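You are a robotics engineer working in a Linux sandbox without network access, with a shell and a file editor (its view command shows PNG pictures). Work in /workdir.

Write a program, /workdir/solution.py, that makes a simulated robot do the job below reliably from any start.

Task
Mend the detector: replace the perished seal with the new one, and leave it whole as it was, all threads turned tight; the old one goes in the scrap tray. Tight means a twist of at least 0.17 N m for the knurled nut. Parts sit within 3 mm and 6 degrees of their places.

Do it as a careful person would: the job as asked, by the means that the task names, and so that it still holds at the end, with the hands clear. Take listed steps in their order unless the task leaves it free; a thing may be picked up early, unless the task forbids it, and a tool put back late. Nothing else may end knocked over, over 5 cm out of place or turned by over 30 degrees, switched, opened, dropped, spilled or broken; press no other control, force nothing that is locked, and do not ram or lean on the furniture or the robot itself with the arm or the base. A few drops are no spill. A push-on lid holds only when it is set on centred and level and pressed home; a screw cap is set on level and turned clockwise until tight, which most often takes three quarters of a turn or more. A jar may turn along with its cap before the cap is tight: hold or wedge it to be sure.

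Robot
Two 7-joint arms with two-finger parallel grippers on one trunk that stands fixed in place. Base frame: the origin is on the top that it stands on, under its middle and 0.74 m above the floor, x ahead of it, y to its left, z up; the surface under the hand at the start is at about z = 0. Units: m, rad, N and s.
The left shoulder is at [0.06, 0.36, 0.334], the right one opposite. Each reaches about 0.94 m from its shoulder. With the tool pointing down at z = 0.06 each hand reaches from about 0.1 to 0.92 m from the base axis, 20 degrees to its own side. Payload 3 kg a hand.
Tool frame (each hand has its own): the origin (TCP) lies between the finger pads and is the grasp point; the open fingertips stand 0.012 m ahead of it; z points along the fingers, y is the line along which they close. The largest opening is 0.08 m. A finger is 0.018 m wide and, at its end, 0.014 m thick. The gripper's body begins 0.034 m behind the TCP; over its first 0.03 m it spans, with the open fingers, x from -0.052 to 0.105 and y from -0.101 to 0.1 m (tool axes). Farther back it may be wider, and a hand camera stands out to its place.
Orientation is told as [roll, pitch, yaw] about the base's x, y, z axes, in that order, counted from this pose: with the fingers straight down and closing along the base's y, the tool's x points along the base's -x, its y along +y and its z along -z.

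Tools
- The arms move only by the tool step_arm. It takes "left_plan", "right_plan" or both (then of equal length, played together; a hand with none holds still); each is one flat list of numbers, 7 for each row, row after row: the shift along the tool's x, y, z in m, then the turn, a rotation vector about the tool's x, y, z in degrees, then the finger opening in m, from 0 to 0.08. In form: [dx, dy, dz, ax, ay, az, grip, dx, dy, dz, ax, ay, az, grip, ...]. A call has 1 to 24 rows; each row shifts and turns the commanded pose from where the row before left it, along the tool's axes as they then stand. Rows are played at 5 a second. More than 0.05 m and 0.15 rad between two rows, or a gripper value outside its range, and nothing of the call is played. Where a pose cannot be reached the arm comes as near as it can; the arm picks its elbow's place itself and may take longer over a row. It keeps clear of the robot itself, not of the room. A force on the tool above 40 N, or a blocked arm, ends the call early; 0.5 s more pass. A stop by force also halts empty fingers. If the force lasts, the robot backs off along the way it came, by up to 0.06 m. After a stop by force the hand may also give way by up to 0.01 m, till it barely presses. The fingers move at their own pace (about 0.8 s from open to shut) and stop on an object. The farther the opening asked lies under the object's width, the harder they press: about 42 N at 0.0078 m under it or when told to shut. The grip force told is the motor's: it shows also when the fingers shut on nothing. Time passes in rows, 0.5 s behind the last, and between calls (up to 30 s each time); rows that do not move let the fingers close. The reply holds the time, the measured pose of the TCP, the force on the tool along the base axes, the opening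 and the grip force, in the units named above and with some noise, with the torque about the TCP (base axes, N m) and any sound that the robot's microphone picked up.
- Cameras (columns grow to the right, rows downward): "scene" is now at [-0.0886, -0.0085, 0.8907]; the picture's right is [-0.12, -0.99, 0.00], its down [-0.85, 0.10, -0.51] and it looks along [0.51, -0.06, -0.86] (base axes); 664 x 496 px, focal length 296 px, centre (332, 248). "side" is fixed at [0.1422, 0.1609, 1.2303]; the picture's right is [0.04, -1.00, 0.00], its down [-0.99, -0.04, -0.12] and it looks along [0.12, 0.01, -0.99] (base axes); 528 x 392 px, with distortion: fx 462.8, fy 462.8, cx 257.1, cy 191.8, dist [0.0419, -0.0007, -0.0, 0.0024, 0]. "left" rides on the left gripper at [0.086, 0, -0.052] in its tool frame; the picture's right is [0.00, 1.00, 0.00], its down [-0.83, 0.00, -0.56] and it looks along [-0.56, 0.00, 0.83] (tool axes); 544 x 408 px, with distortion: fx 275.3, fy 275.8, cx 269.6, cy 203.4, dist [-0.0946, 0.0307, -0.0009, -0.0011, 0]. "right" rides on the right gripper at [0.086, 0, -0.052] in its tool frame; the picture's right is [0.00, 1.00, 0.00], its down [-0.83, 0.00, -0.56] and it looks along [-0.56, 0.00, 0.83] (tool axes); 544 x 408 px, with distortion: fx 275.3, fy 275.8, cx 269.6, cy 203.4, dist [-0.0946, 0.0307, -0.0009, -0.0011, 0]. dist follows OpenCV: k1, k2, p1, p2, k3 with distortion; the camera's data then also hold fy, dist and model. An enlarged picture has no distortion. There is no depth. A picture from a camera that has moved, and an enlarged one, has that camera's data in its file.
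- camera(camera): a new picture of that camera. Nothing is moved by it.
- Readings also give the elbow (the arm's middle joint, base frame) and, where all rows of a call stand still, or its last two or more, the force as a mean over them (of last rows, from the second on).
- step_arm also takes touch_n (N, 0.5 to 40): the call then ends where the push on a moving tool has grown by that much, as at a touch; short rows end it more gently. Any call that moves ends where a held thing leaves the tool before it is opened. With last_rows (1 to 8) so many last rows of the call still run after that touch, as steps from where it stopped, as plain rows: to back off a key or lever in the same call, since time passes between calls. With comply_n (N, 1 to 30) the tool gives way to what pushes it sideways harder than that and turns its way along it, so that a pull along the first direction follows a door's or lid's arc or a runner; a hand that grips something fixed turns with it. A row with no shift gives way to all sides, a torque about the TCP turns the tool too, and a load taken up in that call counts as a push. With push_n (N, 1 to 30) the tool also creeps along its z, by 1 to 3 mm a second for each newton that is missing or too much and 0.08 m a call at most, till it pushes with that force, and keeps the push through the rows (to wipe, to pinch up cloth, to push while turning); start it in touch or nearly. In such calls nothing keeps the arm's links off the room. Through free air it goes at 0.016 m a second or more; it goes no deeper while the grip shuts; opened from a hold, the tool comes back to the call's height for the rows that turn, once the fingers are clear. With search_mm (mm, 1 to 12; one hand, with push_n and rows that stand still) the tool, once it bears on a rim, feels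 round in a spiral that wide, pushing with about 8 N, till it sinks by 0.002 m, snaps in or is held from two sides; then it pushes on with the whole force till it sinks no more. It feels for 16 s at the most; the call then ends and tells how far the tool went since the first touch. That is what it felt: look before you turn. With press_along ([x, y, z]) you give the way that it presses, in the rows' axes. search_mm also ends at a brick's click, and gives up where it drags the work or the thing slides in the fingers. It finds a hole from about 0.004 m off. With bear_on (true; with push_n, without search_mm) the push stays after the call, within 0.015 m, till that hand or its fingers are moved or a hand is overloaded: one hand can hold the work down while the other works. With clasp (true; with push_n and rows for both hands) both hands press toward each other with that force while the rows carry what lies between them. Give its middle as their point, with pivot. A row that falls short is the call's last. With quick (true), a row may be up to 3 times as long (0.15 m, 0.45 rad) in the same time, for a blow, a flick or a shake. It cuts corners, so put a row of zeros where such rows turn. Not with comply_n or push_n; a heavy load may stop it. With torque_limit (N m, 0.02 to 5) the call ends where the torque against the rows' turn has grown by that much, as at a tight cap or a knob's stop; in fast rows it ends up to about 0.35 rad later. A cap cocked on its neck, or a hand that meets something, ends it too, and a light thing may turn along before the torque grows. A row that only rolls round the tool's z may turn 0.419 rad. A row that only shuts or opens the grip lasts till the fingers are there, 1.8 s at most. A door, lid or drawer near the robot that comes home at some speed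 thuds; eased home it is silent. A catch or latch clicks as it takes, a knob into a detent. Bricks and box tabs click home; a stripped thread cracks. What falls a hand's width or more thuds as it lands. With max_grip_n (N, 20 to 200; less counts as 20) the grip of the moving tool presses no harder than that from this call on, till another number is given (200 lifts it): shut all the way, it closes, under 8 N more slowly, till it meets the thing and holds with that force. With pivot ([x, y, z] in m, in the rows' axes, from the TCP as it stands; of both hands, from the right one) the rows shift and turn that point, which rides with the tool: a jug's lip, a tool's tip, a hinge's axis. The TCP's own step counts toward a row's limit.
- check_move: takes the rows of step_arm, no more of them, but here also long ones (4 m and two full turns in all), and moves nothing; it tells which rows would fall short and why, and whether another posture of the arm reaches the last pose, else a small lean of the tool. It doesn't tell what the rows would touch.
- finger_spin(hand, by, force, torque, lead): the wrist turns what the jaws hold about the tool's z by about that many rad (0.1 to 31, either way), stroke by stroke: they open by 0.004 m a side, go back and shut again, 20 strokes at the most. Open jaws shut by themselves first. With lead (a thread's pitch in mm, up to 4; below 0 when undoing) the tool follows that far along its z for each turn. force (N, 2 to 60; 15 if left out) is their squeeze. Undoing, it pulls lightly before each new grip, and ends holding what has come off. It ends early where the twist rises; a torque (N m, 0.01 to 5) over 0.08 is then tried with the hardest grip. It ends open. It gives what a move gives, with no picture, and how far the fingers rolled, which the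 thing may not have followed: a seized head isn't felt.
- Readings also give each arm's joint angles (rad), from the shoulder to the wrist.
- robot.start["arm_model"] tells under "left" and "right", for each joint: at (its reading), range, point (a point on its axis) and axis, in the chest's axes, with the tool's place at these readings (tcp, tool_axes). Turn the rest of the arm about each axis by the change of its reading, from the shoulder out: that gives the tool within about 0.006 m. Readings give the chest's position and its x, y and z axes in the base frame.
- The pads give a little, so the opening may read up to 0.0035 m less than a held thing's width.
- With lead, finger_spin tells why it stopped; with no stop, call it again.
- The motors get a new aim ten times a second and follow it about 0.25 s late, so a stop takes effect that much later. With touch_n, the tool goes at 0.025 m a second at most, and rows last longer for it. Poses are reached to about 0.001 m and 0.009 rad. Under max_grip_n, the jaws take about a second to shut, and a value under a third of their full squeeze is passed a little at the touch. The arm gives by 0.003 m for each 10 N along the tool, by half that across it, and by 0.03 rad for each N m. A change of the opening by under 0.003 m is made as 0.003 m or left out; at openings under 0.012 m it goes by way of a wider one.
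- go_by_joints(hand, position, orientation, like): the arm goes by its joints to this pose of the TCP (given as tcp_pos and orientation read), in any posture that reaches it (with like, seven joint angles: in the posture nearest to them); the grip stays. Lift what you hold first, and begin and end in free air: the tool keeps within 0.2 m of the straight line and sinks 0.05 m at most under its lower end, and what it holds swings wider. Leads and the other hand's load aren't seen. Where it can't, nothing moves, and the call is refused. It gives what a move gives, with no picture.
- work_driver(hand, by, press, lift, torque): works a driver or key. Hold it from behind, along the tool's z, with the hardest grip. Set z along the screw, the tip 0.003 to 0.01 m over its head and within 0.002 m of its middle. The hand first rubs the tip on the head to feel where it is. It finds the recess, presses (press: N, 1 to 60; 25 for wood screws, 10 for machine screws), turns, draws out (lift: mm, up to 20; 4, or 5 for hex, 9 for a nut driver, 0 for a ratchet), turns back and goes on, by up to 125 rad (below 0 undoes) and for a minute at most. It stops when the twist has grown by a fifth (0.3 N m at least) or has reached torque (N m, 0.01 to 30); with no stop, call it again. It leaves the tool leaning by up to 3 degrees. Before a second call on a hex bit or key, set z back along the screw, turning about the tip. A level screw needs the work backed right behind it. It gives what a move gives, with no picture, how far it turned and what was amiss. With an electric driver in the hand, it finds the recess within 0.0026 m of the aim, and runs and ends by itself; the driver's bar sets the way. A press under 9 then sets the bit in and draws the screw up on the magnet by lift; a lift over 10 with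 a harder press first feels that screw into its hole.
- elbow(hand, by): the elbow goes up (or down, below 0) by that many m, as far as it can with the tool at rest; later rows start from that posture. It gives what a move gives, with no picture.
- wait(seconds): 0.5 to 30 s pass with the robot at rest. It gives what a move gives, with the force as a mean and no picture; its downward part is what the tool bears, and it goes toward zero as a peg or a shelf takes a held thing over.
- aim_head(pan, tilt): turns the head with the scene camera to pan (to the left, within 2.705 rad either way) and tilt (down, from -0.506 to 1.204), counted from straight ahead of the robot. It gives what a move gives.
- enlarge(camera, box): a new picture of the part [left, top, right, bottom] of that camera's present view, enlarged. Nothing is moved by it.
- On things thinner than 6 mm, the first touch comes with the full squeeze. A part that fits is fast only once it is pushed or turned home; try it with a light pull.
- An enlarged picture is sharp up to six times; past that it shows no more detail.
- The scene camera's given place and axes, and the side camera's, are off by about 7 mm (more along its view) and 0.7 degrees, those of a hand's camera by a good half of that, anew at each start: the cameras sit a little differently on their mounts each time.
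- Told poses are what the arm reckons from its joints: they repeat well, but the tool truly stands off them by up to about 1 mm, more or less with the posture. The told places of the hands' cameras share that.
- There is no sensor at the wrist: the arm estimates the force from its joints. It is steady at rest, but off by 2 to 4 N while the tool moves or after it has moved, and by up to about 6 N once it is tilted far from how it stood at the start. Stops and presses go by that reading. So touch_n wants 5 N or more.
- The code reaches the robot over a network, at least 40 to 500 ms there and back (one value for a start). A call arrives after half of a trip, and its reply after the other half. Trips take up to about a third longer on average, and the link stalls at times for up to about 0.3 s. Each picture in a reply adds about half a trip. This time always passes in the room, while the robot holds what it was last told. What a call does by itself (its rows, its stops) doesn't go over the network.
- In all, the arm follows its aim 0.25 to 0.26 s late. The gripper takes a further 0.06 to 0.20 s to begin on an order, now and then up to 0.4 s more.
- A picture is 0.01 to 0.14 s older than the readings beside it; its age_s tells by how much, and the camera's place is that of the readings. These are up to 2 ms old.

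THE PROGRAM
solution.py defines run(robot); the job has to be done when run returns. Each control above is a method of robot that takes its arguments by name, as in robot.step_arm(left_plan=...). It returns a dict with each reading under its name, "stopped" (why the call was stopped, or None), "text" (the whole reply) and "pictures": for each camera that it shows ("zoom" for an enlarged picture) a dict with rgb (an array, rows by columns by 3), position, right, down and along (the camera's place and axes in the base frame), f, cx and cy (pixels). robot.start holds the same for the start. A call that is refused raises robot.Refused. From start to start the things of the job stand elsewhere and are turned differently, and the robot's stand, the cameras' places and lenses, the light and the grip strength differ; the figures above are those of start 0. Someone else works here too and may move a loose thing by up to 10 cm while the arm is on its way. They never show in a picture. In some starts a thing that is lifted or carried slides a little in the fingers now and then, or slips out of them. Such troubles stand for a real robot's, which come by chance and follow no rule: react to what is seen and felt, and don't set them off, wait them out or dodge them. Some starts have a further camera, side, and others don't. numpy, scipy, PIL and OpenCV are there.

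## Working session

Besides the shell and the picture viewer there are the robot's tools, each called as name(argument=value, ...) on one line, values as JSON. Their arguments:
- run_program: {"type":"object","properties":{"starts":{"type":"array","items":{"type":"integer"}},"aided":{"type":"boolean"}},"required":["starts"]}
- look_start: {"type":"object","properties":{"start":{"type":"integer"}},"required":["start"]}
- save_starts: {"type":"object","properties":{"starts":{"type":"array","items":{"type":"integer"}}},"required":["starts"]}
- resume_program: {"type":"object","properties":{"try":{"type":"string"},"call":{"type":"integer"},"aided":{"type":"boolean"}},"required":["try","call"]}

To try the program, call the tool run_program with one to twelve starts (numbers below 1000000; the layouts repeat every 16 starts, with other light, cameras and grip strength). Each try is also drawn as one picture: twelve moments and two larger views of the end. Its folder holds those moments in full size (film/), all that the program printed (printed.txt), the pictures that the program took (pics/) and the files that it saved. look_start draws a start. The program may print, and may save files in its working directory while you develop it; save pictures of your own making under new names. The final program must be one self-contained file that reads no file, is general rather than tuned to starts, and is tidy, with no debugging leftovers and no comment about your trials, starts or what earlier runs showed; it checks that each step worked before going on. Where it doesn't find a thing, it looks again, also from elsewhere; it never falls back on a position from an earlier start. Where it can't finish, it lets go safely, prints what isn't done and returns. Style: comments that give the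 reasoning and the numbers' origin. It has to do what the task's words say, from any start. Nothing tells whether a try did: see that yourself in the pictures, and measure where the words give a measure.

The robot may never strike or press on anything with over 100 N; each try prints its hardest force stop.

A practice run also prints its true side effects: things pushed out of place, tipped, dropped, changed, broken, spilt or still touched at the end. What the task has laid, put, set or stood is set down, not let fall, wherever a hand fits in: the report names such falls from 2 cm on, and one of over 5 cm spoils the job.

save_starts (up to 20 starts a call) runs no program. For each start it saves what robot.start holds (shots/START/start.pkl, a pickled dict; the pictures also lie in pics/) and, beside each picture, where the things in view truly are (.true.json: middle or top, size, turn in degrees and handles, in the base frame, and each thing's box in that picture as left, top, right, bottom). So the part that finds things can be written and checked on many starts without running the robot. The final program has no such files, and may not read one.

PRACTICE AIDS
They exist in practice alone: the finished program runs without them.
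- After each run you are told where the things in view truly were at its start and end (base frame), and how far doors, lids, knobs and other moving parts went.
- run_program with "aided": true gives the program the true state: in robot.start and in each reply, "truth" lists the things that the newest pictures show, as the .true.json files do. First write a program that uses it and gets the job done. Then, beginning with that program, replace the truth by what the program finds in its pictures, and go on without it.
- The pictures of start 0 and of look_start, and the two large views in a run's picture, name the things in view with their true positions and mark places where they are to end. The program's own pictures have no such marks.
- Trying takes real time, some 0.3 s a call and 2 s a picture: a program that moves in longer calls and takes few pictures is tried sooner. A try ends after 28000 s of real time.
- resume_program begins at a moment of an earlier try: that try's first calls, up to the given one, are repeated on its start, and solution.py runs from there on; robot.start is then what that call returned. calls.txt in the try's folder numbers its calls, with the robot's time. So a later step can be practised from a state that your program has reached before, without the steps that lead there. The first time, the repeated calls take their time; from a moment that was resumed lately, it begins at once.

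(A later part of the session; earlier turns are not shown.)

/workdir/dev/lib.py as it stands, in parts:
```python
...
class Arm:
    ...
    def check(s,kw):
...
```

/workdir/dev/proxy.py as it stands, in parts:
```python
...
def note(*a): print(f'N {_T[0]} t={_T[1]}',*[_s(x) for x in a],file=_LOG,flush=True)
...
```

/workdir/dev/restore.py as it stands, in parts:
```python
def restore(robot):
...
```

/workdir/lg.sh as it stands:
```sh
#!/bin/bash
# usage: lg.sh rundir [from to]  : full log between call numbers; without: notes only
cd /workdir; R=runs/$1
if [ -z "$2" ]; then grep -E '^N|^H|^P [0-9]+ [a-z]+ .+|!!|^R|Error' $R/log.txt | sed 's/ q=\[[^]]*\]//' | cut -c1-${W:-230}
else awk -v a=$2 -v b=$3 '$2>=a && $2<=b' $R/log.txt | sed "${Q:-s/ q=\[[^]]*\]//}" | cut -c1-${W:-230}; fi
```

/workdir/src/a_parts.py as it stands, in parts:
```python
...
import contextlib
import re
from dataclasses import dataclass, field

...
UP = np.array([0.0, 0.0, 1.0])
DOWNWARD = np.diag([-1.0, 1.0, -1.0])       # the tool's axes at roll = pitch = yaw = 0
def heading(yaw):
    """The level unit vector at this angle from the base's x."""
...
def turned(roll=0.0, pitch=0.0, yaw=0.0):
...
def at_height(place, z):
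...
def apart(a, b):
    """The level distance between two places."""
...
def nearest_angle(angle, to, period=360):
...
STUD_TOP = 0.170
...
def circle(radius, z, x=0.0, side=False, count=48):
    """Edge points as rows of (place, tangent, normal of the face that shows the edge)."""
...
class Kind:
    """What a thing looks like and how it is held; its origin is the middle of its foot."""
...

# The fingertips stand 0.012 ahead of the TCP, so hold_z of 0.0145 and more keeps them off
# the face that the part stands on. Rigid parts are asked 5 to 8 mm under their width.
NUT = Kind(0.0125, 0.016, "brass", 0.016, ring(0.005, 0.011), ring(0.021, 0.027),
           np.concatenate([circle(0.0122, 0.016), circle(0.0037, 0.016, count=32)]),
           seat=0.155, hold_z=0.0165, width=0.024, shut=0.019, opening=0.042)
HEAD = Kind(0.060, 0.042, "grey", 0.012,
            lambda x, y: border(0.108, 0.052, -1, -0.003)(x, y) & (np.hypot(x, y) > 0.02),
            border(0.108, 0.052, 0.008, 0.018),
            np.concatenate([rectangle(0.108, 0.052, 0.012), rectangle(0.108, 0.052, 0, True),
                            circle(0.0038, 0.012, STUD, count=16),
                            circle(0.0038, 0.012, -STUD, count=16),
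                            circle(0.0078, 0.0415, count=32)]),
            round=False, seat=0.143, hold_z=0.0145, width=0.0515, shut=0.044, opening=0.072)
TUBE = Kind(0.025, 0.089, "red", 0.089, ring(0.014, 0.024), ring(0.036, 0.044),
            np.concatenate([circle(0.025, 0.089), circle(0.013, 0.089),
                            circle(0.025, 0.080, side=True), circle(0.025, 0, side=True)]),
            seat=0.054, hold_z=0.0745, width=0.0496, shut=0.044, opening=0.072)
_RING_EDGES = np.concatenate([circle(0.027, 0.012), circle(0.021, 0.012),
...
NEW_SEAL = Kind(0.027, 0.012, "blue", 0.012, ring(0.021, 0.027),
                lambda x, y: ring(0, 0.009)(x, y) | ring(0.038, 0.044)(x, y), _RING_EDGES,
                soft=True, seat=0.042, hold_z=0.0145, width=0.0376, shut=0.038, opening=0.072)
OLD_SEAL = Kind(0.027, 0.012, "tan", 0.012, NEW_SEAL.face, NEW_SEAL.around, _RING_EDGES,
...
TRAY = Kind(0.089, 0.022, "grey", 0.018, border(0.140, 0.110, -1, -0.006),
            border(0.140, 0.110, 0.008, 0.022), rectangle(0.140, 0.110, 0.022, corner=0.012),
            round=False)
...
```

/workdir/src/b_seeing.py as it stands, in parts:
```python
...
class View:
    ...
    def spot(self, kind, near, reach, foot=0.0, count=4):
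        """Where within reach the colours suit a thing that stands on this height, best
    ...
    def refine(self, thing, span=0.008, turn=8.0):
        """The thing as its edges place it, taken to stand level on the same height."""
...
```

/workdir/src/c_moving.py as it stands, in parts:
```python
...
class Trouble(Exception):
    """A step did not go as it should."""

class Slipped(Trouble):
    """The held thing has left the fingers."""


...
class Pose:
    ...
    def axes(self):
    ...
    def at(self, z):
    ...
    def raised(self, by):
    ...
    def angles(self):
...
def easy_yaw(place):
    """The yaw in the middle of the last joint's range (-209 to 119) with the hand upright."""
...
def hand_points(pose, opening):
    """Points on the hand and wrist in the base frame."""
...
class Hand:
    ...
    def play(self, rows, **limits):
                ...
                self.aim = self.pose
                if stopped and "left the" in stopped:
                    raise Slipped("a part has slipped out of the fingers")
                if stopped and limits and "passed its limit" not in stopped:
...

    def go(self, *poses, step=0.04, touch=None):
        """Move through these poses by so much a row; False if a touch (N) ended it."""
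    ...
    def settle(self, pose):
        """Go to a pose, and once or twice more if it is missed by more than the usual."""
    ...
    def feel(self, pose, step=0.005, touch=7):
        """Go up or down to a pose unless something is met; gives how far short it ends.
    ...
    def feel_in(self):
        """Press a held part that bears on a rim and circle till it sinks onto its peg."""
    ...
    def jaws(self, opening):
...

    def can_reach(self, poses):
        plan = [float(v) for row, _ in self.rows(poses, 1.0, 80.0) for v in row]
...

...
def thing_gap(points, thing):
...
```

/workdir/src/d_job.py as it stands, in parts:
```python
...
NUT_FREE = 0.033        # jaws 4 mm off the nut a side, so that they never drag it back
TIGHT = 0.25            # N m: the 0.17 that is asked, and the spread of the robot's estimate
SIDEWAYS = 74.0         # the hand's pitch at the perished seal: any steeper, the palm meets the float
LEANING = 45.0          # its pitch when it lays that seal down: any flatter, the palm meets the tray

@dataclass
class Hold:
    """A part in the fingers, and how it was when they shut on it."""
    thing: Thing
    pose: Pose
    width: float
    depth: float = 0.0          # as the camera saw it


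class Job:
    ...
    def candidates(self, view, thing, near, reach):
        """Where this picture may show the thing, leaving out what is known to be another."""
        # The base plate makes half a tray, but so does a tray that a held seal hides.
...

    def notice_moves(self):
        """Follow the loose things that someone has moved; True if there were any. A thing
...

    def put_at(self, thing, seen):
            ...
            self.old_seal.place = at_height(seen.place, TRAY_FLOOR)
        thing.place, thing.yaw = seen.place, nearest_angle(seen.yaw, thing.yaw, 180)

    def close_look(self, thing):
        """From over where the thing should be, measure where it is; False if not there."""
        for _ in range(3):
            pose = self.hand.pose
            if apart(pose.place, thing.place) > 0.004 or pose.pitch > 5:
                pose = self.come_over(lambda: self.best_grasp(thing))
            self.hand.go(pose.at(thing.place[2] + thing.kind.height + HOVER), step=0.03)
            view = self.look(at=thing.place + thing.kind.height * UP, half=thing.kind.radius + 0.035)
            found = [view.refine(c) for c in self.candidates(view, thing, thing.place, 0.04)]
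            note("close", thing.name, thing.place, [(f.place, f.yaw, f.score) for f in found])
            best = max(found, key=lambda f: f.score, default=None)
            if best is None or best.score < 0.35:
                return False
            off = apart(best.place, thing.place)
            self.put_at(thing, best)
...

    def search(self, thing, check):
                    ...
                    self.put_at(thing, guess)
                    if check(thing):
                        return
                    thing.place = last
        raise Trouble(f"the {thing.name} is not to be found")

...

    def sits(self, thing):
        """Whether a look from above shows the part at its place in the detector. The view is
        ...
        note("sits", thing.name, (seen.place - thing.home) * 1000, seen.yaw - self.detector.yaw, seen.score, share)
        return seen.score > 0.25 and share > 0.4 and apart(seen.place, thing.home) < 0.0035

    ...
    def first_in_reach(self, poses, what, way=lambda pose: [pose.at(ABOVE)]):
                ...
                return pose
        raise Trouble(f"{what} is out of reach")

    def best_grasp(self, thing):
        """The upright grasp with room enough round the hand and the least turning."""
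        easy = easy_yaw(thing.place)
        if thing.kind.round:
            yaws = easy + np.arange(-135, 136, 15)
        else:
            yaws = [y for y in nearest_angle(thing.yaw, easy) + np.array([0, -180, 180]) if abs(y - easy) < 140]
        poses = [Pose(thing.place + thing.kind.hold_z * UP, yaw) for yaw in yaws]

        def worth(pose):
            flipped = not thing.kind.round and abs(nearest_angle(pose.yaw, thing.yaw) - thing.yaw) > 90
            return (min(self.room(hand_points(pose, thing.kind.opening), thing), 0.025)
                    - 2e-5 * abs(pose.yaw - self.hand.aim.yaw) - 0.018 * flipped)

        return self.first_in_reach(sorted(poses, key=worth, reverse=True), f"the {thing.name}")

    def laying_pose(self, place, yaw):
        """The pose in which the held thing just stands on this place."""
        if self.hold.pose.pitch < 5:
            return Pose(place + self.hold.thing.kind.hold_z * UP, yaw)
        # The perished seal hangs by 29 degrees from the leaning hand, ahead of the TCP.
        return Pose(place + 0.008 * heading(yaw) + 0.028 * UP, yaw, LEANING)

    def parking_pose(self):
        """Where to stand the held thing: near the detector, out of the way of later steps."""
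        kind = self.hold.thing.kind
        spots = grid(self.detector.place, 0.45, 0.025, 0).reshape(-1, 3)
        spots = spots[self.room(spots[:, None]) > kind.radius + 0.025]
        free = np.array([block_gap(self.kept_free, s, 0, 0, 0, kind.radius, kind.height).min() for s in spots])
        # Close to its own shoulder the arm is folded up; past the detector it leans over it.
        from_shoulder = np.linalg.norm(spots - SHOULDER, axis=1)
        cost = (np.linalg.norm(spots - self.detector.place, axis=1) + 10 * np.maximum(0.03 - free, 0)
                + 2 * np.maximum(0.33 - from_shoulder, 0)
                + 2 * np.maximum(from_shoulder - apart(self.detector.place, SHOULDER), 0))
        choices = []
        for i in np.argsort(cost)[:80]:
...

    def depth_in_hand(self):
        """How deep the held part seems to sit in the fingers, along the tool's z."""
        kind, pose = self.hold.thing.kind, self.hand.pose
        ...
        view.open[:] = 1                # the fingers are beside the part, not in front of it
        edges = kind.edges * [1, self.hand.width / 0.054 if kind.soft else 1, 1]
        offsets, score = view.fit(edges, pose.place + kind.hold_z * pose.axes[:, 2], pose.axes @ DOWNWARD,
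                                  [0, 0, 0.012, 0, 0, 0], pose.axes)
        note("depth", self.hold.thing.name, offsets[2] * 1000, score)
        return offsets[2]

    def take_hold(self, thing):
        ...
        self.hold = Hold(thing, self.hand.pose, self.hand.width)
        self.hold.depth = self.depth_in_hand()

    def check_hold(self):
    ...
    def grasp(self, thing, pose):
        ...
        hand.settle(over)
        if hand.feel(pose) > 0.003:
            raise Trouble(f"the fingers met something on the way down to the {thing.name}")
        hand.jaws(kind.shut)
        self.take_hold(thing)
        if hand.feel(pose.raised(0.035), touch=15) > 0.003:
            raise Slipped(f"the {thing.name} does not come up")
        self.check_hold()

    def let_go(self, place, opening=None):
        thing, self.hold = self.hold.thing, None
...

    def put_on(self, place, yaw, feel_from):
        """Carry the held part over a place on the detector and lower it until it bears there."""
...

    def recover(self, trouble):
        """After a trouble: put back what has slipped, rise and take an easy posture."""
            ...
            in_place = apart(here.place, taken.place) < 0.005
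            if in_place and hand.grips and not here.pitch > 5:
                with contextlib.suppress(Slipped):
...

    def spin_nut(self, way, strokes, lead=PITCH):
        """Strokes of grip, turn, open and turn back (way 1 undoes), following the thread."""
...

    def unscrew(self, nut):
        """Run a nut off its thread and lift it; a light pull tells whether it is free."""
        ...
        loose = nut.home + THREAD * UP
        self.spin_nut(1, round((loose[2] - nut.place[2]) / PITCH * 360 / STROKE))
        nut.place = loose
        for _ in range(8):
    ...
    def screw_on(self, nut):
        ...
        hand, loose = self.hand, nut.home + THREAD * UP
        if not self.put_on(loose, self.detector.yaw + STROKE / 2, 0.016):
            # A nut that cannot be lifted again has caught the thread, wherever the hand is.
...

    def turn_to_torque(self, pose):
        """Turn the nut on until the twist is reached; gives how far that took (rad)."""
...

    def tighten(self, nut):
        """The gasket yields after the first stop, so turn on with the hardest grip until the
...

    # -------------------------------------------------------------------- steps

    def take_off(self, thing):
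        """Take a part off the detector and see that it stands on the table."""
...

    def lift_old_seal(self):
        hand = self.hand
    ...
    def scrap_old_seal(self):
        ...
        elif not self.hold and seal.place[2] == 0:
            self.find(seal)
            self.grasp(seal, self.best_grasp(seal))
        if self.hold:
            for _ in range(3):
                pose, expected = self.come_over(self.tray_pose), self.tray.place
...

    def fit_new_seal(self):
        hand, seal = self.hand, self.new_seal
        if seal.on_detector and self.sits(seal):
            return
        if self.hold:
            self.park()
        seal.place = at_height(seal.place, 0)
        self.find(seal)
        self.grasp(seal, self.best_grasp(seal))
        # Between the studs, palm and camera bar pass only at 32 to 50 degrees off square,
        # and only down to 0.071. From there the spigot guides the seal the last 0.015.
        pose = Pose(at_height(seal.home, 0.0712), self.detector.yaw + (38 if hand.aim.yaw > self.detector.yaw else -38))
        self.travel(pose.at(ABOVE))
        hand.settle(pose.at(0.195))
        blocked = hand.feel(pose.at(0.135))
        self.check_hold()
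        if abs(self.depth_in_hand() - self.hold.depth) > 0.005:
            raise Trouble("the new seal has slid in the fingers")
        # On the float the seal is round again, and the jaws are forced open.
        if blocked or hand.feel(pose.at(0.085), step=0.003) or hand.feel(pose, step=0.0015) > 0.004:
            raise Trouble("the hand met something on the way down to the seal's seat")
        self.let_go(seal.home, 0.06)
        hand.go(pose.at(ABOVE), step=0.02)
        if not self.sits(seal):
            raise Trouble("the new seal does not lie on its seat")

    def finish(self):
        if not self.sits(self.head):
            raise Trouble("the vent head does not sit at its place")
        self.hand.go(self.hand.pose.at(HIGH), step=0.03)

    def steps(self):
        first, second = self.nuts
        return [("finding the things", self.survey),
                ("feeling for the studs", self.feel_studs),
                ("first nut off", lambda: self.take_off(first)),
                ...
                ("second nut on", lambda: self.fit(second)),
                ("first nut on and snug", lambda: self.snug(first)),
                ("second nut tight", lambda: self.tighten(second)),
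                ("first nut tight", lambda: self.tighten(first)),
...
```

```bash
cd /workdir && W=200 ./lg.sh 033_start1 20 200 | sed -e "s/{'by': 1.5, 'force': 30, 'torque': 0.25, 'lead': 1}//" | cut -c1-190 | tail -58
```

```text
m 22 t=647.0 1 [235.1 99.1 172.6] [-0.2 0.3 135.0] F[-0.1 -1.9 0.1] Mz=0.15 w=32.8 gf=0.1   
m 23 t=650.2 12 [235.0 99.0 172.5] [0.1 0.0 44.6] F[-0.6 0.1 -0.3] Mz=0.12 w=32.8 gf=0.1   
m 24 t=651.7 1 [235.0 98.8 172.4] [0.1 0.1 44.8] F[-0.3 -0.6 -1.2] Mz=0.12 w=23.8 gf=23.1   
m 25 t=652.9 1 [235.1 98.8 172.3] [0.1 0.1 44.8] F[-0.2 -0.4 -1.3] Mz=0.12 w=32.8 gf=0.2   
N 25 t=652.9 felt [235.  99.] [235.2508  99.0491]
m 26 t=656.1 12 [235.5 99.0 171.9] [0.0 0.0 135.2] F[0.7 -0.3 0.0] Mz=0.04 w=32.8 gf=0.1   
m 27 t=663.5 finger_spin [235.2 99.0 171.8] [0.1 0.0 48.8] F[0.7 -1.9 -1.6] Mz=0.02 w=37.8 gf=0.0   !! ['fingers rolled: 1.501', 'strokes: 2']
P 28 right float[235 140 73] seal[235 140 48] tube[234 140 94] gasket[234 139 136] head[234 139 164]y-90 nut[235 181 164]y-85 nut[235 99 163]y154 old[253 -236 10] tray[252 -234 4]y-127 tray[
m 29 t=666.9 11 [235.1 99.1 171.3] [-0.2 0.0 135.5] F[0.4 -0.9 0.1] Mz=-0.03 w=32.6 gf=0.1   
m 30 t=674.0 finger_spin [235.4 99.1 171.0] [0.1 0.0 49.4] F[-0.7 -0.4 -1.6] Mz=0.03 w=37.8 gf=0.0   !! ['fingers rolled: 1.501', 'strokes: 2']
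P 31 right nut[235 99 163]y67
m 32 t=677.4 11 [235.4 98.6 171.6] [0.0 0.4 135.0] F[-0.1 0.2 -1.5] Mz=0.05 w=32.8 gf=0.1   
m 33 t=684.9 finger_spin [235.2 98.8 171.4] [0.1 -0.1 48.9] F[-0.2 -0.8 0.6] Mz=0.00 w=37.9 gf=0.1   !! ['fingers rolled: 1.501', 'strokes: 2']
P 34 right nut[235 99 163]y-20
m 35 t=688.3 11 [235.6 98.7 171.3] [0.0 0.4 135.1] F[0.1 -0.7 -0.8] Mz=0.19 w=33.0 gf=0.1   
m 36 t=695.7 finger_spin [235.5 99.2 171.2] [-0.2 0.0 49.0] F[0.4 -0.4 0.1] Mz=0.02 w=38.1 gf=0.0   !! ['fingers rolled: 1.501', 'strokes: 2']
P 37 right tube[235 140 94] head[234 139 164]y-90t1 nut[235 99 163]y-106
m 38 t=699.1 11 [235.4 98.5 171.5] [0.2 0.1 135.4] F[0.6 0.1 -0.1] Mz=0.19 w=33.1 gf=0.0   
m 39 t=714.1 finger_spin [235.4 99.0 171.2] [0.1 0.0 126.8] F[0.2 -0.6 0.6] Mz=0.20 w=37.8 gf=0.2  !! the twist at the wrist rose to the torque asked
P 40 right tube[234 140 94] nut[235 99 163]y-127
m 41 t=715.7 2 [234.7 99.1 171.0] [0.1 0.0 135.0] F[1.4 -1.3 -1.1] Mz=0.20 w=32.6 gf=0.0   
m 42 t=728.3 finger_spin [235.2 98.9 171.8] [0.0 -0.1 122.0] F[0.7 0.5 -1.7] Mz=0.06 w=37.8 gf=0.1  !! the twist at the wrist rose to the torque aske
P 43 right nut[235 181 164]y-84 nut[235 99 163]y-132
m 44 t=729.8 2 [234.8 99.0 171.7] [0.0 0.0 134.9] F[0.2 -0.1 -1.4] Mz=-0.03 w=32.6 gf=0.1   
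m 45 t=742.9 finger_spin [235.2 99.0 171.5] [-0.1 -0.2 118.9] F[1.7 -0.1 -1.6] Mz=0.14 w=37.8 gf=0.0  !! the twist at the wrist rose to the torque as
P 46 right tube[235 140 94] nut[235 181 164]y-83 nut[235 99 163]y-134
m 47 t=744.6 3 [235.2 98.9 171.3] [0.0 -0.1 135.3] F[1.7 -0.7 -1.2] Mz=0.01 w=32.6 gf=0.1   
m 48 t=746.0 3 [235.6 98.7 170.8] [0.0 -0.2 125.1] F[0.7 -1.9 -0.1] Mz=0.03 w=32.6 gf=0.0   
m 49 t=748.4 8 [235.6 98.7 170.9] [0.0 -0.2 125.3] F[0.6 -2.0 -0.1] Mz=0.02 w=32.6 gf=0.0   
m 50 t=749.6 1 [235.5 98.6 170.9] [-0.1 -0.2 125.2] F[0.2 -2.2 -0.1] Mz=-0.05 w=23.7 gf=38.2   
m 51 t=752.0 8 [235.6 98.6 170.9] [0.0 -0.2 125.2] F[-0.5 -2.9 0.0] Mz=-0.08 w=23.7 gf=38.2   
m 52 t=754.5 9 [235.6 98.5 170.9] [0.0 -0.2 122.4] F[-0.9 -1.8 3.0] Mz=0.10 w=23.7 gf=38.6   
P 53 right 
m 54 t=757.5 9 [235.5 98.6 170.9] [0.0 -0.1 119.4] F[1.1 0.0 -0.8] Mz=0.22 w=23.7 gf=38.0   
P 55 right nut[235 99 163]y-135
m 56 t=760.4 9 [235.5 98.6 170.9] [0.0 -0.1 116.5] F[0.3 2.8 -0.2] Mz=0.19 w=23.7 gf=38.2   
P 57 right nut[235 99 163]y-137
m 58 t=763.4 9 [235.4 98.6 170.9] [0.0 -0.1 113.6] F[-0.1 -1.1 1.7] Mz=0.19 w=23.7 gf=38.2   
P 59 right nut[235 99 163]y-139
m 60 t=766.3 9 [235.4 98.6 170.8] [0.1 -0.1 110.5] F[-0.8 -5.4 9.0] Mz=0.20 w=23.7 gf=38.3   
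P 61 right gasket[234 139 135] nut[235 181 164]y-82 nut[235 99 163]y-141
m 62 t=769.4 9 [235.4 98.6 170.9] [0.0 -0.1 107.6] F[1.1 -1.1 0.3] Mz=0.19 w=23.7 gf=38.5   
P 63 right gasket[234 140 136] nut[235 99 163]y-143
m 64 t=772.3 9 [235.4 98.6 170.9] [0.0 -0.2 104.6] F[1.5 0.9 -1.9] Mz=0.27 w=23.7 gf=37.6   
P 65 right nut[235 99 163]y-145
m 66 t=775.3 9 [235.4 98.6 170.8] [0.0 -0.1 101.6] F[1.6 -1.1 1.9] Mz=0.30 w=23.7 gf=37.6   
P 67 right gasket[234 140 136]t1 nut[235 181 164]y-81 nut[235 99 163]y-147
m 68 t=778.3 9 [235.4 98.6 170.8] [0.1 -0.1 98.5] F[0.6 -0.2 0.3] Mz=0.31 w=23.8 gf=37.9   
P 69 right gasket[234 140 135] head[234 139 164]y-89t1 nut[235 99 163]y-148
m 70 t=781.3 9 [235.3 98.7 170.8] [0.0 -0.1 95.3] F[0.2 0.4 -0.8] Mz=0.26 w=24.0 gf=37.9   
P 71 right nut[235 99 163]y-149
m 72 t=784.3 9 [235.3 98.7 170.8] [0.0 -0.1 92.4] F[0.8 0.2 -0.3] Mz=0.24 w=24.2 gf=37.9   
P 73 right gasket[234 140 136]
m 74 t=787.3 9 [235.3 98.7 170.8] [0.0 0.0 89.4] F[0.7 -1.6 1.4] Mz=0.13 w=24.2 gf=37.7   
P 75 right head[234 139 164]y-90t1 nut[235 99 163]y-150
m 76 t=789.0 1 [235.3 98.7 170.8] [0.0 0.0 89.4] F[0.9 -0.3 0.0] Mz=0.10 w=33.1 gf=0.0   
m 77 t=791.5 8 [235.3 98.7 170.8] [0.0 0.0 89.4] F[0.9 -0.3 -0.1] Mz=0.11 w=33.1 gf=0.0   
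m 78 t=792.6 2 [235.4 98.4 230.5] [-0.1 -0.2 89.4] F[0.2 0.7 -0.4] Mz=0.10 w=33.1 gf=0.0   
```

```bash
cd /workdir && ./lg.sh 034_start14 219 233 | cut -c1-150; grep -c 'still on' runs/034_*/log.txt; for s in 0 2 4 6 7 8 9 12 14; do grep -E 'STEP' runs/034_start$s/log.txt | awk '{printf "%s ", substr($3,3)}' | cut -c1-120; echo; done; ./lg.sh 034_start12 252 266 | cut -c1-190
```

```text
m 219 t=402.3 2 [135.9 -9.9 109.2] [0.0 0.1 137.7] F[0.2 2.4 -0.9] Mz=0.09 w=71.7 gf=0.1   
m 220 t=404.4 7 [135.0 -9.8 74.7] [-0.1 0.1 137.7] F[0.9 1.4 0.2] Mz=0.02 w=71.7 gf=0.1 {'touch_n': 7}  
m 221 t=405.6 1 [134.9 -9.9 74.7] [0.0 0.1 137.7] F[0.7 1.1 0.9] Mz=0.08 w=48.2 gf=28.5   
P 222 right tube[134 -10 40] gasket[134 -10 82]
H 222 sight tube [-0.7 0.7 0.2] tilt 0 w 48.2
N 222 t=405.6 depth sight tube -0.3423 0.8269
m 223 t=407.6 7 [135.5 -9.7 109.9] [0.0 0.0 137.7] F[0.9 1.6 -3.1] Mz=-0.25 w=48.0 gf=24.7 {'touch_n': 15}  
m 224 t=409.1 4 [135.1 -10.5 264.4] [0.1 0.0 137.7] F[1.6 2.1 -2.4] Mz=-0.07 w=48.2 gf=24.8   
m 225 t=411.2 7 [185.6 190.3 265.0] [0.2 -0.1 90.0] F[1.1 0.7 -0.7] Mz=-0.26 w=48.0 gf=24.4   
P 226 right tube[185 191 225] gasket[185 190 269]t7
H 226 sight tube [-0.6 0.5 5.5] tilt 0 w 48.0
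N 226 t=411.2 depth sight tube 4.55 0.4049
m 227 t=412.9 5 [185.6 190.5 193.2] [0.1 0.0 90.1] F[1.4 1.6 0.0] Mz=0.09 w=48.0 gf=24.2   
m 228 t=415.7 11 [185.7 190.4 141.5] [0.2 0.0 90.1] F[1.8 2.2 -0.5] Mz=-0.04 w=48.0 gf=24.2 {'touch_n': 7}  
m 229 t=418.2 11 [185.6 190.2 134.1] [0.2 0.0 90.0] F[0.5 2.1 1.2] Mz=0.06 w=48.0 gf=24.3 {'touch_n': 6} TOUCH 
N 229 t=418.2 above sight tube 0.0007078
N 229 t=418.2 seated sight tube [ 0.0002 -0.0001  0.0007]
m 230 t=419.3 1 [185.6 190.1 134.1] [0.2 0.0 90.0] F[0.9 2.3 0.6] Mz=0.06 w=72.0 gf=0.0   
m 231 t=420.5 3 [185.5 189.8 215.2] [0.1 -0.1 90.1] F[0.5 1.1 -1.3] Mz=0.08 w=72.0 gf=0.1   
P 232 right tube[186 191 94] gasket[185 190 136]
N 232 t=420.5 sits sight tube [-0.7969  0.1333  0.    ] 0 0.94 1
N 232 t=420.5 STEP vent head on
runs/034_start0/log.txt:0
runs/034_start10/log.txt:0
runs/034_start11/log.txt:0
runs/034_start12/log.txt:0
runs/034_start14/log.txt:0
runs/034_start2/log.txt:0
runs/034_start4/log.txt:0
runs/034_start5/log.txt:0
runs/034_start6/log.txt:0
runs/034_start7/log.txt:0
runs/034_start8/log.txt:0
runs/034_start9/log.txt:0
0 18.9 55.3 154.6 256.3 282.4 308.1 358.3 390.2 419.0 444.6 531.0 670.6 949.5 1037.8 1231.8 1378.4 1581.9 

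0 26.1 69.9 180.7 292.1 324.9 357.6 420.1 459.3 495.0 532.7 631.3 784.0 923.9 995.3 

0 22.5 63.5 175.5 287.4 314.8 344.7 398.1 434.2 464.4 493.8 596.4 749.8 821.5 919.3 1041.8 1155.1 1200.8 

0 21.3 59.3 161.2 266.6 294.6 322.6 379.7 415.6 446.5 476.2 569.1 710.3 881.8 927.1 

0 19.1 55.7 152.7 252.0 279.0 303.8 350.1 382.1 410.4 434.4 526.1 671.3 793.0 836.1 

0 21.4 60.0 165.0 271.4 301.7 331.6 382.7 416.9 446.0 488.4 595.0 749.2 876.6 1026.2 1137.0 1259.6 1403.8 

0 19.9 55.7 155.7 256.9 283.3 310.9 357.4 391.9 422.4 452.4 552.5 691.9 760.3 856.3 989.5 1114.6 

0 19.3 56.4 156.0 257.7 284.4 311.5 362.7 396.0 424.1 454.4 546.3 686.2 833.1 876.1 

0 18.9 54.0 156.1 259.6 286.7 315.0 364.2 394.7 420.5 444.3 479.6 574.7 713.7 865.5 985.3 1187.5 1231.8 1286.3 

m 252 t=455.7 1 [335.5 139.9 224.6] [0.0 0.0 89.6] F[-0.3 1.0 -0.6] Mz=-0.08 w=72.6 gf=0.0   
m 253 t=457.5 6 [185.5 89.6 226.2] [0.0 0.0 59.6] F[1.1 -0.2 -0.6] Mz=0.13 w=72.6 gf=0.1   
P 254 right 
m 255 t=459.7 6 [184.5 89.6 59.7] [0.1 0.4 59.3] F[-1.4 0.6 -1.2] Mz=0.15 w=72.6 gf=0.1   
P 256 right 
N 256 t=459.7 close knurled nut [0.1853 0.0903 0.    ] (([0.1863 0.0925 0.    ] 0 0.7125))
m 258 t=461.1 2 [186.9 92.9 60.7] [-0.1 0.1 44.3] F[-1.3 -0.4 0.8] Mz=0.06 w=42.6 gf=0.1   
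m 259 t=462.1 2 [186.8 92.8 36.7] [-0.1 0.1 44.5] F[-0.8 0.0 -0.5] Mz=0.21 w=42.6 gf=0.1   
m 260 t=462.9 1 [186.7 93.1 36.7] [-0.1 0.1 44.5] F[-0.8 0.0 -0.5] Mz=0.21 w=42.6 gf=0.0   
m 261 t=463.7 1 [186.7 93.1 36.8] [-0.1 0.1 44.5] F[-0.7 0.3 -0.4] Mz=0.21 w=42.6 gf=0.0   
m 262 t=465.2 4 [186.1 92.7 16.2] [0.2 -0.3 44.5] F[-0.4 -1.0 -1.3] Mz=0.12 w=42.6 gf=0.1 {'touch_n': 7}  
m 263 t=466.9 1 [186.2 92.4 16.2] [0.2 -0.3 44.5] F[-0.7 -1.1 -1.3] Mz=0.11 w=24.1 gf=24.2   
P 264 right 
H 264 knurled nut [2.6 -0.9 -0.3] tilt 0 w 24.1
N 264 t=466.9 depth knurled nut -1.451 0.8018
m 265 t=469.3 8 [186.0 92.7 51.8] [-0.1 0.1 44.5] F[0.4 0.4 -3.1] Mz=-0.02 w=24.1 gf=24.5 {'touch_n': 15}  
m 266 t=471.1 5 [185.5 92.3 225.0] [-0.1 0.1 44.4] F[-0.2 -0.5 -2.7] Mz=0.05 w=24.1 gf=24.4   
```

```bash
cd /workdir && rm -rf old/src_034 && cp -r src old/src_034 && python3 - <<'E'
def sub(s,a,b,n=1):
    assert s.count(a)>=1,a
    assert n==0 or s.count(a)==n,(s.count(a),a)
    return s.replace(a,b)
def between(s,a,b): return s[s.index(a):s.index(b)]

p='src/a_parts.py'; s=open(p).read()
s=sub(s,"from dataclasses import dataclass, field","from dataclasses import dataclass, field, replace")
s=sub(s,"import re\n","")
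s=sub(s,'''# The fingertips stand 0.012 ahead of the TCP, so hold_z of 0.0145 and more keeps them off
''','''def _tipped(edges, pitch, shift):
    rows = edges @ turned(pitch=pitch).T
    rows[:, 0] += shift
    return rows


# The fingertips stand 0.012 ahead of the TCP, so hold_z of 0.013 and more keeps them off
''')
s=sub(s,'''           seat=0.155, hold_z=0.0165, width=0.024, shut=0.019, opening=0.042)
''','''           seat=0.155, hold_z=0.0165, width=0.024, shut=0.019, opening=0.042)
# A nut that has fallen may lie with its hub up, or on its side with the hub along its yaw.
NUT_OVER = replace(NUT, edges=np.concatenate([circle(0.0122, 0.012), circle(0.007, 0.016, count=32),
                                              circle(0.0037, 0.016, count=32)]))
_KNURL = np.concatenate([circle(0.0122, 0.004, side=True), circle(0.0122, 0.016, side=True)])
NUT_ON_SIDE = replace(NUT, round=False, height=0.024, edges=np.concatenate(
    [_tipped(np.concatenate([NUT.edges, _KNURL]), -90, [0.010, 0, 0.012]),
     _tipped(NUT_OVER.edges, 90, [-0.006, 0, 0.012])]))
''')
s=sub(s,"round=False, seat=0.143, hold_z=0.0145,","round=False, seat=0.143, hold_z=0.013,")
s=sub(s,'''TUBE = Kind(''','''# The tube is held well under its loose gasket, with the palm 0.006 over that.
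TUBE = Kind(''')
s=sub(s,"seat=0.054, hold_z=0.0745,","seat=0.054, hold_z=0.061,")
s=sub(s,"width=0.0376, shut=0.038, opening=0.072)","width=0.0365, shut=0.037, opening=0.072)")
open(p,'w').write(s)

p='src/c_moving.py'; s=open(p).read()
s=sub(s,'''class Slipped(Trouble):''','''class OutOfReach(Trouble):
    """The arm cannot get to a place, or there is no room for the hand."""


class Slipped(Trouble):''')
s=sub(s,'''                if stopped and "left the" in stopped:
''','''                # A seal's light hold is easily taken for a loss: then it is only a stop.
                light = limits and self.grips and self.now["right_grip_force"] < 8
                if stopped and "left the" in stopped and not light:
''')
s=sub(s,'''    def can_reach(self, poses):''','''    def let_twist_go(self, opening):
        """Open the jaws; gives the twist (N m) that they held against a clockwise turn. The
        estimate's error changes only when the arm moves, so it drops out of this difference."""
        held = self.now["right_moment"][2]
        self.jaws(opening)
        return held - self.now["right_moment"][2]

    def can_reach(self, poses):''')
open(p,'w').write(s)

p='src/d_job.py'; s=open(p).read()
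s=sub(s,'''TIGHT = 0.25            # N m: the 0.17 that is asked, and the spread of the robot's estimate
''','''TIGHT = 0.19            # N m: the 0.17 that is asked, and the spread of the robot's estimate
''')
s=sub(s,'''

@dataclass
class Hold:''','''TIPPING = (-22.0, 48.0)  # the pitches at which the camera's bar and the palm just clear the table


def grasp_pose(kind, place, yaw, pitch=0.0):
    """The hand round a thing at this place. A leaning finger's corner is 0.015 under the TCP."""
    return Pose(place + max(kind.hold_z, 0.0165 if abs(pitch) > 5 else 0) * UP, yaw, pitch)


def attitudes(seen):
    """The ways in which what is seen may lie."""
    if seen.kind.colour != "brass":
        return [seen]
    return ([replace(seen, kind=NUT), replace(seen, kind=NUT_OVER)]
            + [replace(seen, kind=NUT_ON_SIDE, yaw=yaw) for yaw in range(0, 360, 15)])


@dataclass
class Hold:''')
s=sub(s,"    depth: float = 0.0          # as the camera saw it\n","")
s=sub(s,between(s,'        """Where this picture may show the thing, leaving','    def notice_moves'),'''        """Where this picture may show the thing, leaving out the lines of sight that meet another."""
        # The base plate makes half a tray, but so does a tray that a held seal hides.
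        least = 0.8 if thing.kind is TRAY and self.hold is None else 0.4
        others = self.others(thing, self.old_seal if thing is self.tray else self.tray)

        def in_the_clear(seen):
            top = seen.place + seen.kind.face_z * UP
            sight = np.linspace(top, view.place, 200)
            return all(thing_gap(sight, other).min() > 0 for other in others)

        return [c for c in view.spot(thing.kind, near, reach) if c.score > least and in_the_clear(c)]

''')
s=sub(s,'''        thing.place, thing.yaw = seen.place, nearest_angle(seen.yaw, thing.yaw, 180)
''','''        # The head looks the same both ways round: take it to have turned the least.
        thing.yaw = nearest_angle(seen.yaw, thing.yaw, 180) if thing is self.head else seen.yaw
        thing.place, thing.kind = seen.place, seen.kind
''')
s=sub(s,between(s,'''        for _ in range(3):
            pose = self.hand.pose
            if apart(pose.place, thing.place) > 0.004''','''            note("close"'''),'''        for _ in range(3):
            top, pose = thing.place + thing.kind.height * UP, self.hand.pose
            if self.room(top[None], thing, self.tray) <= 0.005:
                return False            # something else stands there
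            if apart(pose.place, top) > 0.004 or abs(pose.pitch) > 5:
                pose = self.come_over(lambda: self.best_grasp(thing))
                top = thing.place + thing.kind.height * UP
            self.hand.go(pose.at(top[2] + HOVER), step=0.03)
            view = self.look(at=top, half=thing.kind.radius + 0.035)
            found = [view.refine(lying) for seen in self.candidates(view, thing, thing.place, 0.04)
                     for lying in attitudes(seen)]
''')
s=sub(s,'''[(f.place, f.yaw, f.score) for f in found])
            best = max''','''[(f.place, f.yaw, f.score, "OVER" if f.kind is NUT_OVER else "SIDE" if f.kind is NUT_ON_SIDE else "") for f in sorted(found, key=lambda f: -f.score)[:3]])
            best = max''')
s=sub(s,'''                    if check(thing):
                        return
''','''                    with contextlib.suppress(OutOfReach):
                        if check(thing):
                            return
''')
s=sub(s,'''    def sits(self, thing):''','''    def sits(self, thing, least=0.3):''')
s=sub(s,"return seen.score > 0.25 and share > 0.4 and apart(seen.place, thing.home) < 0.0035","return seen.score > least and share > 0.3 and apart(seen.place, thing.home) < 0.003")
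s=sub(s,'''        raise Trouble(f"{what} is out of reach")''','''        raise OutOfReach(f"{what} is out of reach")''')
s=sub(s,between(s,'    def best_grasp(self, thing):','    def parking_pose'),'''    def best_grasp(self, thing):
        """The grasp with room enough round the hand and the least turning. The hand leans
        only to get at a thing in a tight place, or to tip a fallen nut."""
        kind, easy = thing.kind, easy_yaw(thing.place)
        yaws = (easy + np.arange(-135, 136, 15) if kind.round
                else nearest_angle(thing.yaw, easy) + np.array([0, -180, 180]))
        choices = []
        for yaw in yaws[abs(yaws - easy) < 140]:
            flipped = not kind.round and abs(nearest_angle(yaw, thing.yaw) - thing.yaw) > 90
            pitches = {NUT_OVER: TIPPING, NUT_ON_SIDE: [TIPPING[int(flipped)]]}.get(kind, (0, 30))
            for pitch in pitches:
                pose = grasp_pose(kind, thing.place, yaw, pitch)
                room = self.room(hand_points(pose, kind.opening), thing, self.tray if thing.kind.radius < 0.02 else None)
                if room > 0.001:
                    choices.append((min(room, 0.025) - 2e-5 * abs(yaw - self.hand.aim.yaw)
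                                    - 0.017 * (pitch != 0) - 0.018 * (flipped and kind is HEAD), pose))
        return self.first_in_reach([pose for _, pose in sorted(choices, key=lambda c: -c[0])], f"the {thing.name}")

    def between_studs(self, z):
        """The upright hand over the float. Its palm and camera bar pass the studs only at
        32 to 50 degrees off their line."""
        side = 39 if self.hand.aim.yaw > self.detector.yaw + 5 else -39
        return Pose(at_height(self.detector.place, z), self.detector.yaw + side)

    def laying_pose(self, place, yaw):
        """The pose in which the held thing just stands on this place."""
        kind, pitch = self.hold.thing.kind, self.hold.pose.pitch
        if pitch > SIDEWAYS - 5:
            # The perished seal hangs by 29 degrees from the leaning hand, ahead of the TCP.
            return Pose(place + 0.008 * heading(yaw) + 0.028 * UP, yaw, LEANING)
        if kind in (NUT_OVER, NUT_ON_SIDE):
            pitch = sum(TIPPING) - pitch    # tipped by 70 degrees, it falls the rest of a quarter
        return grasp_pose(kind, place, yaw, round(pitch) if abs(pitch) > 5 else 0)

''')
s=sub(s,'''        self.hold.depth = self.depth_in_hand()
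''','')
s=sub(s,'''        if hand.feel(pose) > 0.003:
            raise Trouble(f"the fingers met something on the way down to the {thing.name}")
        hand.jaws(kind.shut)
        self.take_hold(thing)
        if hand.feel(pose.raised(0.035), touch=15) > 0.003:''','''        # A part that has fallen back may hang high on the detector: then the palm meets it.
        if hand.feel(pose) > 0.003 and not thing.on_detector:
            raise Trouble(f"the fingers met something on the way down to the {thing.name}")
        hand.jaws(kind.shut)
        self.take_hold(thing)
        if hand.feel(pose.at(hand.pose.place[2] + 0.035), touch=15) > 0.003:''')
s=sub(s,'''        self.check_hold()
        self.depth_in_hand()
        if self.lower(pose) > 0.016:''','''        self.check_hold()
        if self.lower(pose) > 0.016:''')
s=sub(s,between(s,'    def put_on(self','    def recover'),'''    def put_on(self, pose, feel_from):
        """Carry the held part over its pose on the detector and lower it until it bears there."""
        hand, thing = self.hand, self.hold.thing
        self.travel(pose.at(max(ABOVE, STUD_TOP + thing.kind.hold_z + 0.02)))
        self.check_hold()
        pose = pose.raised(self.slide_in_hand())
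        hand.settle(pose.raised(feel_from))
        if self.lower(pose) > 0.003:
            hand.feel_in()
        self.check_hold()
        note("seated", thing.name, hand.pose.place - pose.place)
        return hand.pose.place[2] < pose.place[2] + 0.004

''')
s=sub(s,'''    def depth_in_hand(self):
        """How deep the held part seems to sit in the fingers, along the tool's z."""''','''    def slide_in_hand(self):
        """How far the held part has slid down in the fingers, to about a millimetre."""''')
s=sub(s,'''        edges = kind.edges * [1, self.hand.width / 0.054 if kind.soft else 1, 1]
        offsets, score = view.fit(edges, pose.place + kind.hold_z * pose.axes[:, 2], pose.axes @ DOWNWARD,
                                  [0, 0, 0.012, 0, 0, 0], pose.axes)
        note("depth", self.hold.thing.name, offsets[2] * 1000, score)
        return offsets[2]''','''        offsets, score = view.fit(kind.edges, pose.place - (kind.hold_z + 0.003) * UP, pose.axes @ DOWNWARD,
                                  [0, 0, 0.008, 0, 0, 0])
        note("depth", self.hold.thing.name, 3 - offsets[2] * 1000, score)
        return 0.003 - offsets[2] if score > 0.25 else 0.0''')
s=sub(s,"if in_place and hand.grips and not here.pitch > 5:","if in_place and hand.grips and here.pitch < SIDEWAYS - 5:")
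s=sub(s,between(s,'    def spin_nut(self','    def unscrew'),'''    def spin_nut(self, way, strokes, lead=PITCH, shut=NUT.shut):
        """Strokes of grip, turn, open and turn back (way 1 undoes), following the thread."""
        self.hand.twist(strokes * [(shut, way * STROKE, way * lead * STROKE / 360),
                                   (NUT_FREE, -way * STROKE, 0)])

''')
s=sub(s,'''        self.spin_nut(1, round((loose[2] - nut.place[2]) / PITCH * 360 / STROKE))
''','''        if nut.place[2] < loose[2]:
            self.spin_nut(1, 1, shut=0.0)       # the hardest grip breaks it loose
            self.spin_nut(1, round(THREAD / PITCH * 360 / STROKE) - 1)
''')
s=sub(s,"if not self.put_on(loose, self.detector.yaw + STROKE / 2, 0.016):","if not self.put_on(grasp_pose(NUT, loose, self.detector.yaw + STROKE / 2), 0.016):")
s=sub(s,between(s,'    def turn_to_torque','    # -------------------------------------------------------------------- steps'),'''    def run_down(self, nut):
        """Turn a nut the last turn and a half onto the head; once it is there, the pads skid."""
        pose = self.round_nut(nut, NUT.seat + NUT.hold_z)
        self.hand.go(self.aside(pose, STROKE / 2))
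        self.spin_nut(-1, 5, lead=0)

    def tighten(self, nut):
        """Turn a nut with the hardest grip until the pads skid, then measure the twist that
        it holds. That rises and falls with each rib of the knurl, so try at several angles."""
        hand = self.hand
        self.fit(nut)
        for _ in range(4):
            pose = self.round_nut(nut, NUT.seat + NUT.hold_z)
            hand.go(self.aside(pose, 50))
            hand.twist([(0.0, -100, 0), (NUT_FREE, 100, 0)], pace=6)
            for _ in range(8):
                hand.twist([(0.0, -12, 0)], pace=4)
                twist = hand.let_twist_go(NUT_FREE)
                note("twist", twist)
                if twist >= TIGHT and self.sits(nut):
                    return
            self.run_down(nut)
        raise Trouble("a nut does not get tight")

''')
s=sub(s,between(s,'    def take_off(self','    def lift_old_seal'),'''    def seat_pose(self, thing):
        """The hand round the head or the tube in the whole detector."""
        if thing is self.tube:
            return self.between_studs(TUBE.seat + TUBE.hold_z)
        return grasp_pose(HEAD, thing.home, self.detector.yaw)

    def take_off(self, thing):
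        """Take a part off the detector and see that it stands upright on the table."""
        if thing.on_detector and not self.hold:
            if thing in self.nuts:
                self.unscrew(thing)
            else:
                try:
                    self.grasp(thing, self.seat_pose(thing))
                except Trouble:
                    if not self.hold and not self.hand.grips and self.hand.opening == thing.kind.shut:
                        thing.place = at_height(thing.place, 0)
                    raise
        for _ in range(6):
            if self.hold:
                self.park()
            self.find(thing)
            pose = self.best_grasp(thing)
            if pose.pitch == 0:
                return pose
            self.come_over(lambda: self.best_grasp(thing))
            self.grasp(thing, pose)
        raise Trouble(f"the {thing.name} cannot be stood upright in a free place")

    def fit(self, thing):
        """Put a part in its place and see that it sits there. One that sits badly goes back
        to the table for a fresh grasp."""
        if thing.on_detector and not self.hold and self.sits(thing):
            return
        self.grasp(thing, self.take_off(thing))
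        if thing in self.nuts:
            self.screw_on(thing)
        else:
            # The descent is felt from just over the studs: the palm's for the tube, the plate's for the head.
            if not self.put_on(self.seat_pose(thing), 0.06 if thing is self.tube else 0.033):
                raise Trouble(f"the {thing.name} does not go home")
            self.let_go(thing.home)
        if not self.sits(thing):
            raise Trouble(f"the {thing.name} does not sit at its place")

''')
s=sub(s,'''            self.find(seal)
            self.grasp(seal, self.best_grasp(seal))
        if self.hold:
            for''','''            self.grasp(seal, self.take_off(seal))
        if self.hold:
            for''')
s=sub(s,between(s,'    def fit_new_seal','    def finish'),'''    def fit_new_seal(self):
        """The palm meets the float at 0.070, with the seal 0.003 past the spigot's rim. From
        there the spigot guides it the last 0.015."""
        hand, seal = self.hand, self.new_seal
        if self.hold or not seal.on_detector:
            self.grasp(seal, self.take_off(seal))
        elif self.sits(seal, 0.5):
            return
        else:
            hand.opening = 0.06         # it hangs on the rim: take it again from there
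        pose = self.between_studs(0.0712)
        self.travel(pose.at(ABOVE))
        hand.settle(pose.at(0.195))
        blocked = hand.feel(pose.at(0.135))
        if self.hold:
            self.check_hold()
        # On the float the seal is round again, and the jaws are forced open.
        if blocked or hand.feel(pose.at(0.085), step=0.003):
            raise Trouble("the hand met something on the way down to the seal's seat")
        hand.go(pose, step=0.002)
        if not self.hold:
            hand.jaws(NEW_SEAL.shut)
            self.hold = Hold(seal, pose, hand.width)
        if hand.width < 0.046:
            self.let_go(at_height(seal.home, 0), 0.06)
            raise Trouble("the new seal is not on the float")
        # With under 1 mm of play, one side may rest on the rim: sway it until that side is off.
        along, across = 0.003 * heading(pose.yaw), 0.0012 * heading(pose.yaw + 90)
        hand.go(*[Pose(pose.place + off, pose.yaw) for off in (-along, across, along, -across, 0)], step=0.0012)
        self.let_go(seal.home, 0.06)
        hand.go(pose.at(ABOVE), step=0.02)
        if not self.sits(seal, 0.5):
            raise Trouble("the new seal does not lie on its seat")

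''')
s=sub(s,'''                ("first nut on and snug", lambda: self.snug(first)),
''','''                ("first nut on", lambda: self.fit(first)),
                ("first nut snug", lambda: self.run_down(first)),
                ("second nut snug", lambda: self.run_down(second)),
''')
s=sub(s,'''    def tighten(self, nut):''','''    def tighten(self, nut):''')
open(p,'w').write(s)
E
cat > exp/e5.py <<'E'
_YAWS=('knurled nut',)
def run(robot):
    job=restore(robot); nut=job.nuts[0]; nut.place=at_height(nut.place,0)
    job.kept_free=np.array([[9.,9,9]])
    job.recover(Trouble('x'))
    job.attempt('off', lambda: job.take_off(nut))
    job.attempt('tight', lambda: job.tighten(job.nuts[1]))
    hand=job.hand
    pose = job.round_nut(job.nuts[1], NUT.seat + NUT.hold_z)
    hand.go(job.aside(pose, 50))
    for _ in range(8):
        hand.twist([(0.0, -12, 0)], pace=4)
        note("twist", hand.let_twist_go(NUT_FREE))
    job.sits(job.nuts[1])
E
./mk.sh exp/e5.py 034_start10 78; grep -n "thing.kind is NUT\|kind is NUT" src/d_job.py
```

```text
141:            note("close", thing.name, thing.place, [(f.place, f.yaw, f.score, "OVER" if f.kind is NUT_OVER else "SIDE" if f.kind is NUT_ON_SIDE else "") for f in sorted(found, key=lambda f: -f.score)[:3]])
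```

resume_program(try="034_start10", call=78, aided=true)

```text
start 10: the program ran to its end; ended at 244 s after 63 calls; force stops 0; side effects: none; picture: runs/037_start10/film.png
truly, at the start (base frame, m): detector float middle [0.335, 0.14, 0.073], turned -90.0 degrees; seal middle [0.436, 0.147, 0.006], turned -113.0 degrees; sight tube middle [0.335, 0.14, 0.094], turned -90.0 degrees; vent head middle [0.335, 0.14, 0.164], turned -90.0 degrees; knurled nut middle [0.335, 0.181, 0.163], turned -90.0 degrees; knurled nut middle [0.335, 0.099, 0.163], turned -90.0 degrees; perished seal middle [0.335, 0.14, 0.048], turned -90.0 degrees; scrap tray top [0.394, -0.249, 0.004], turned -51.0 degrees; leaflet middle [0.606, 0.392, 0.133], turned -94.0 degrees
truly, at the end (base frame, m): detector float middle [0.335, 0.14, 0.073], turned -90.0 degrees; seal middle [0.436, 0.147, 0.006], turned -113.0 degrees; sight tube middle [0.335, 0.14, 0.094], turned -90.0 degrees; top gasket middle [0.335, 0.14, 0.136], turned -90.0 degrees; vent head middle [0.335, 0.14, 0.164], turned -90.0 degrees; knurled nut middle [0.335, 0.181, 0.163], turned -90.0 degrees; knurled nut middle [0.184, 0.265, 0.008], turned -102.0 degrees; perished seal middle [0.335, 0.14, 0.048], turned -90.0 degrees; scrap tray top [0.394, -0.249, 0.004], turned -51.0 degrees; leaflet middle [0.606, 0.392, 0.133], turned -94.0 degrees
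```

```bash
cd /workdir; W=260 ./lg.sh 037_start10
```

```text
P 1 right float[335 140 73] seal[436 147 6] tube[335 140 94] gasket[335 140 136] head[335 140 164]y-90 nut[335 181 163]y-90 nut[184 265 8]y-102t180 old[335 140 48] tray[394 -249 4]y-51 tray[394 -249 11]y-51
N 6 t=173.0 STEP off
N 13 t=178.6 search knurled nut (([0.184  0.2616 0.    ] 1.0) ([0.1922 0.2672 0.    ] 0.9959151) ([0.3547 0.0813 0.    ] 0.45621353))
N 27 t=187.8 close knurled nut [0.184  0.2616 0.    ] (([0.1866 0.26   0.    ] 0 0.7263 ) ([0.1832 0.2687 0.    ] 110.9 0.6293 SIDE) ([0.1853 0.2639 0.    ] 0 0.6223 OVER))
N 28 t=187.8 STEP tight
N 31 t=192.2 sits knurled nut [-0.2669  0.7583  0.    ] 0 0.7063 1
N 39 t=210.7 twist 0.35
N 41 t=211.8 sits knurled nut [-0.4788  0.8134  0.    ] 0 0.8427 1
N 47 t=221.5 twist 0.41
N 49 t=224.2 twist 0.2
N 51 t=227.0 twist 0.31
N 53 t=229.7 twist 0.29
N 55 t=233.0 twist 0.05
N 57 t=236.2 twist 0.3
N 59 t=239.4 twist 0.14
N 61 t=242.4 twist 0.29
N 63 t=243.5 sits knurled nut [0.3082 0.3779 0.    ] 0 0.8625 1
```

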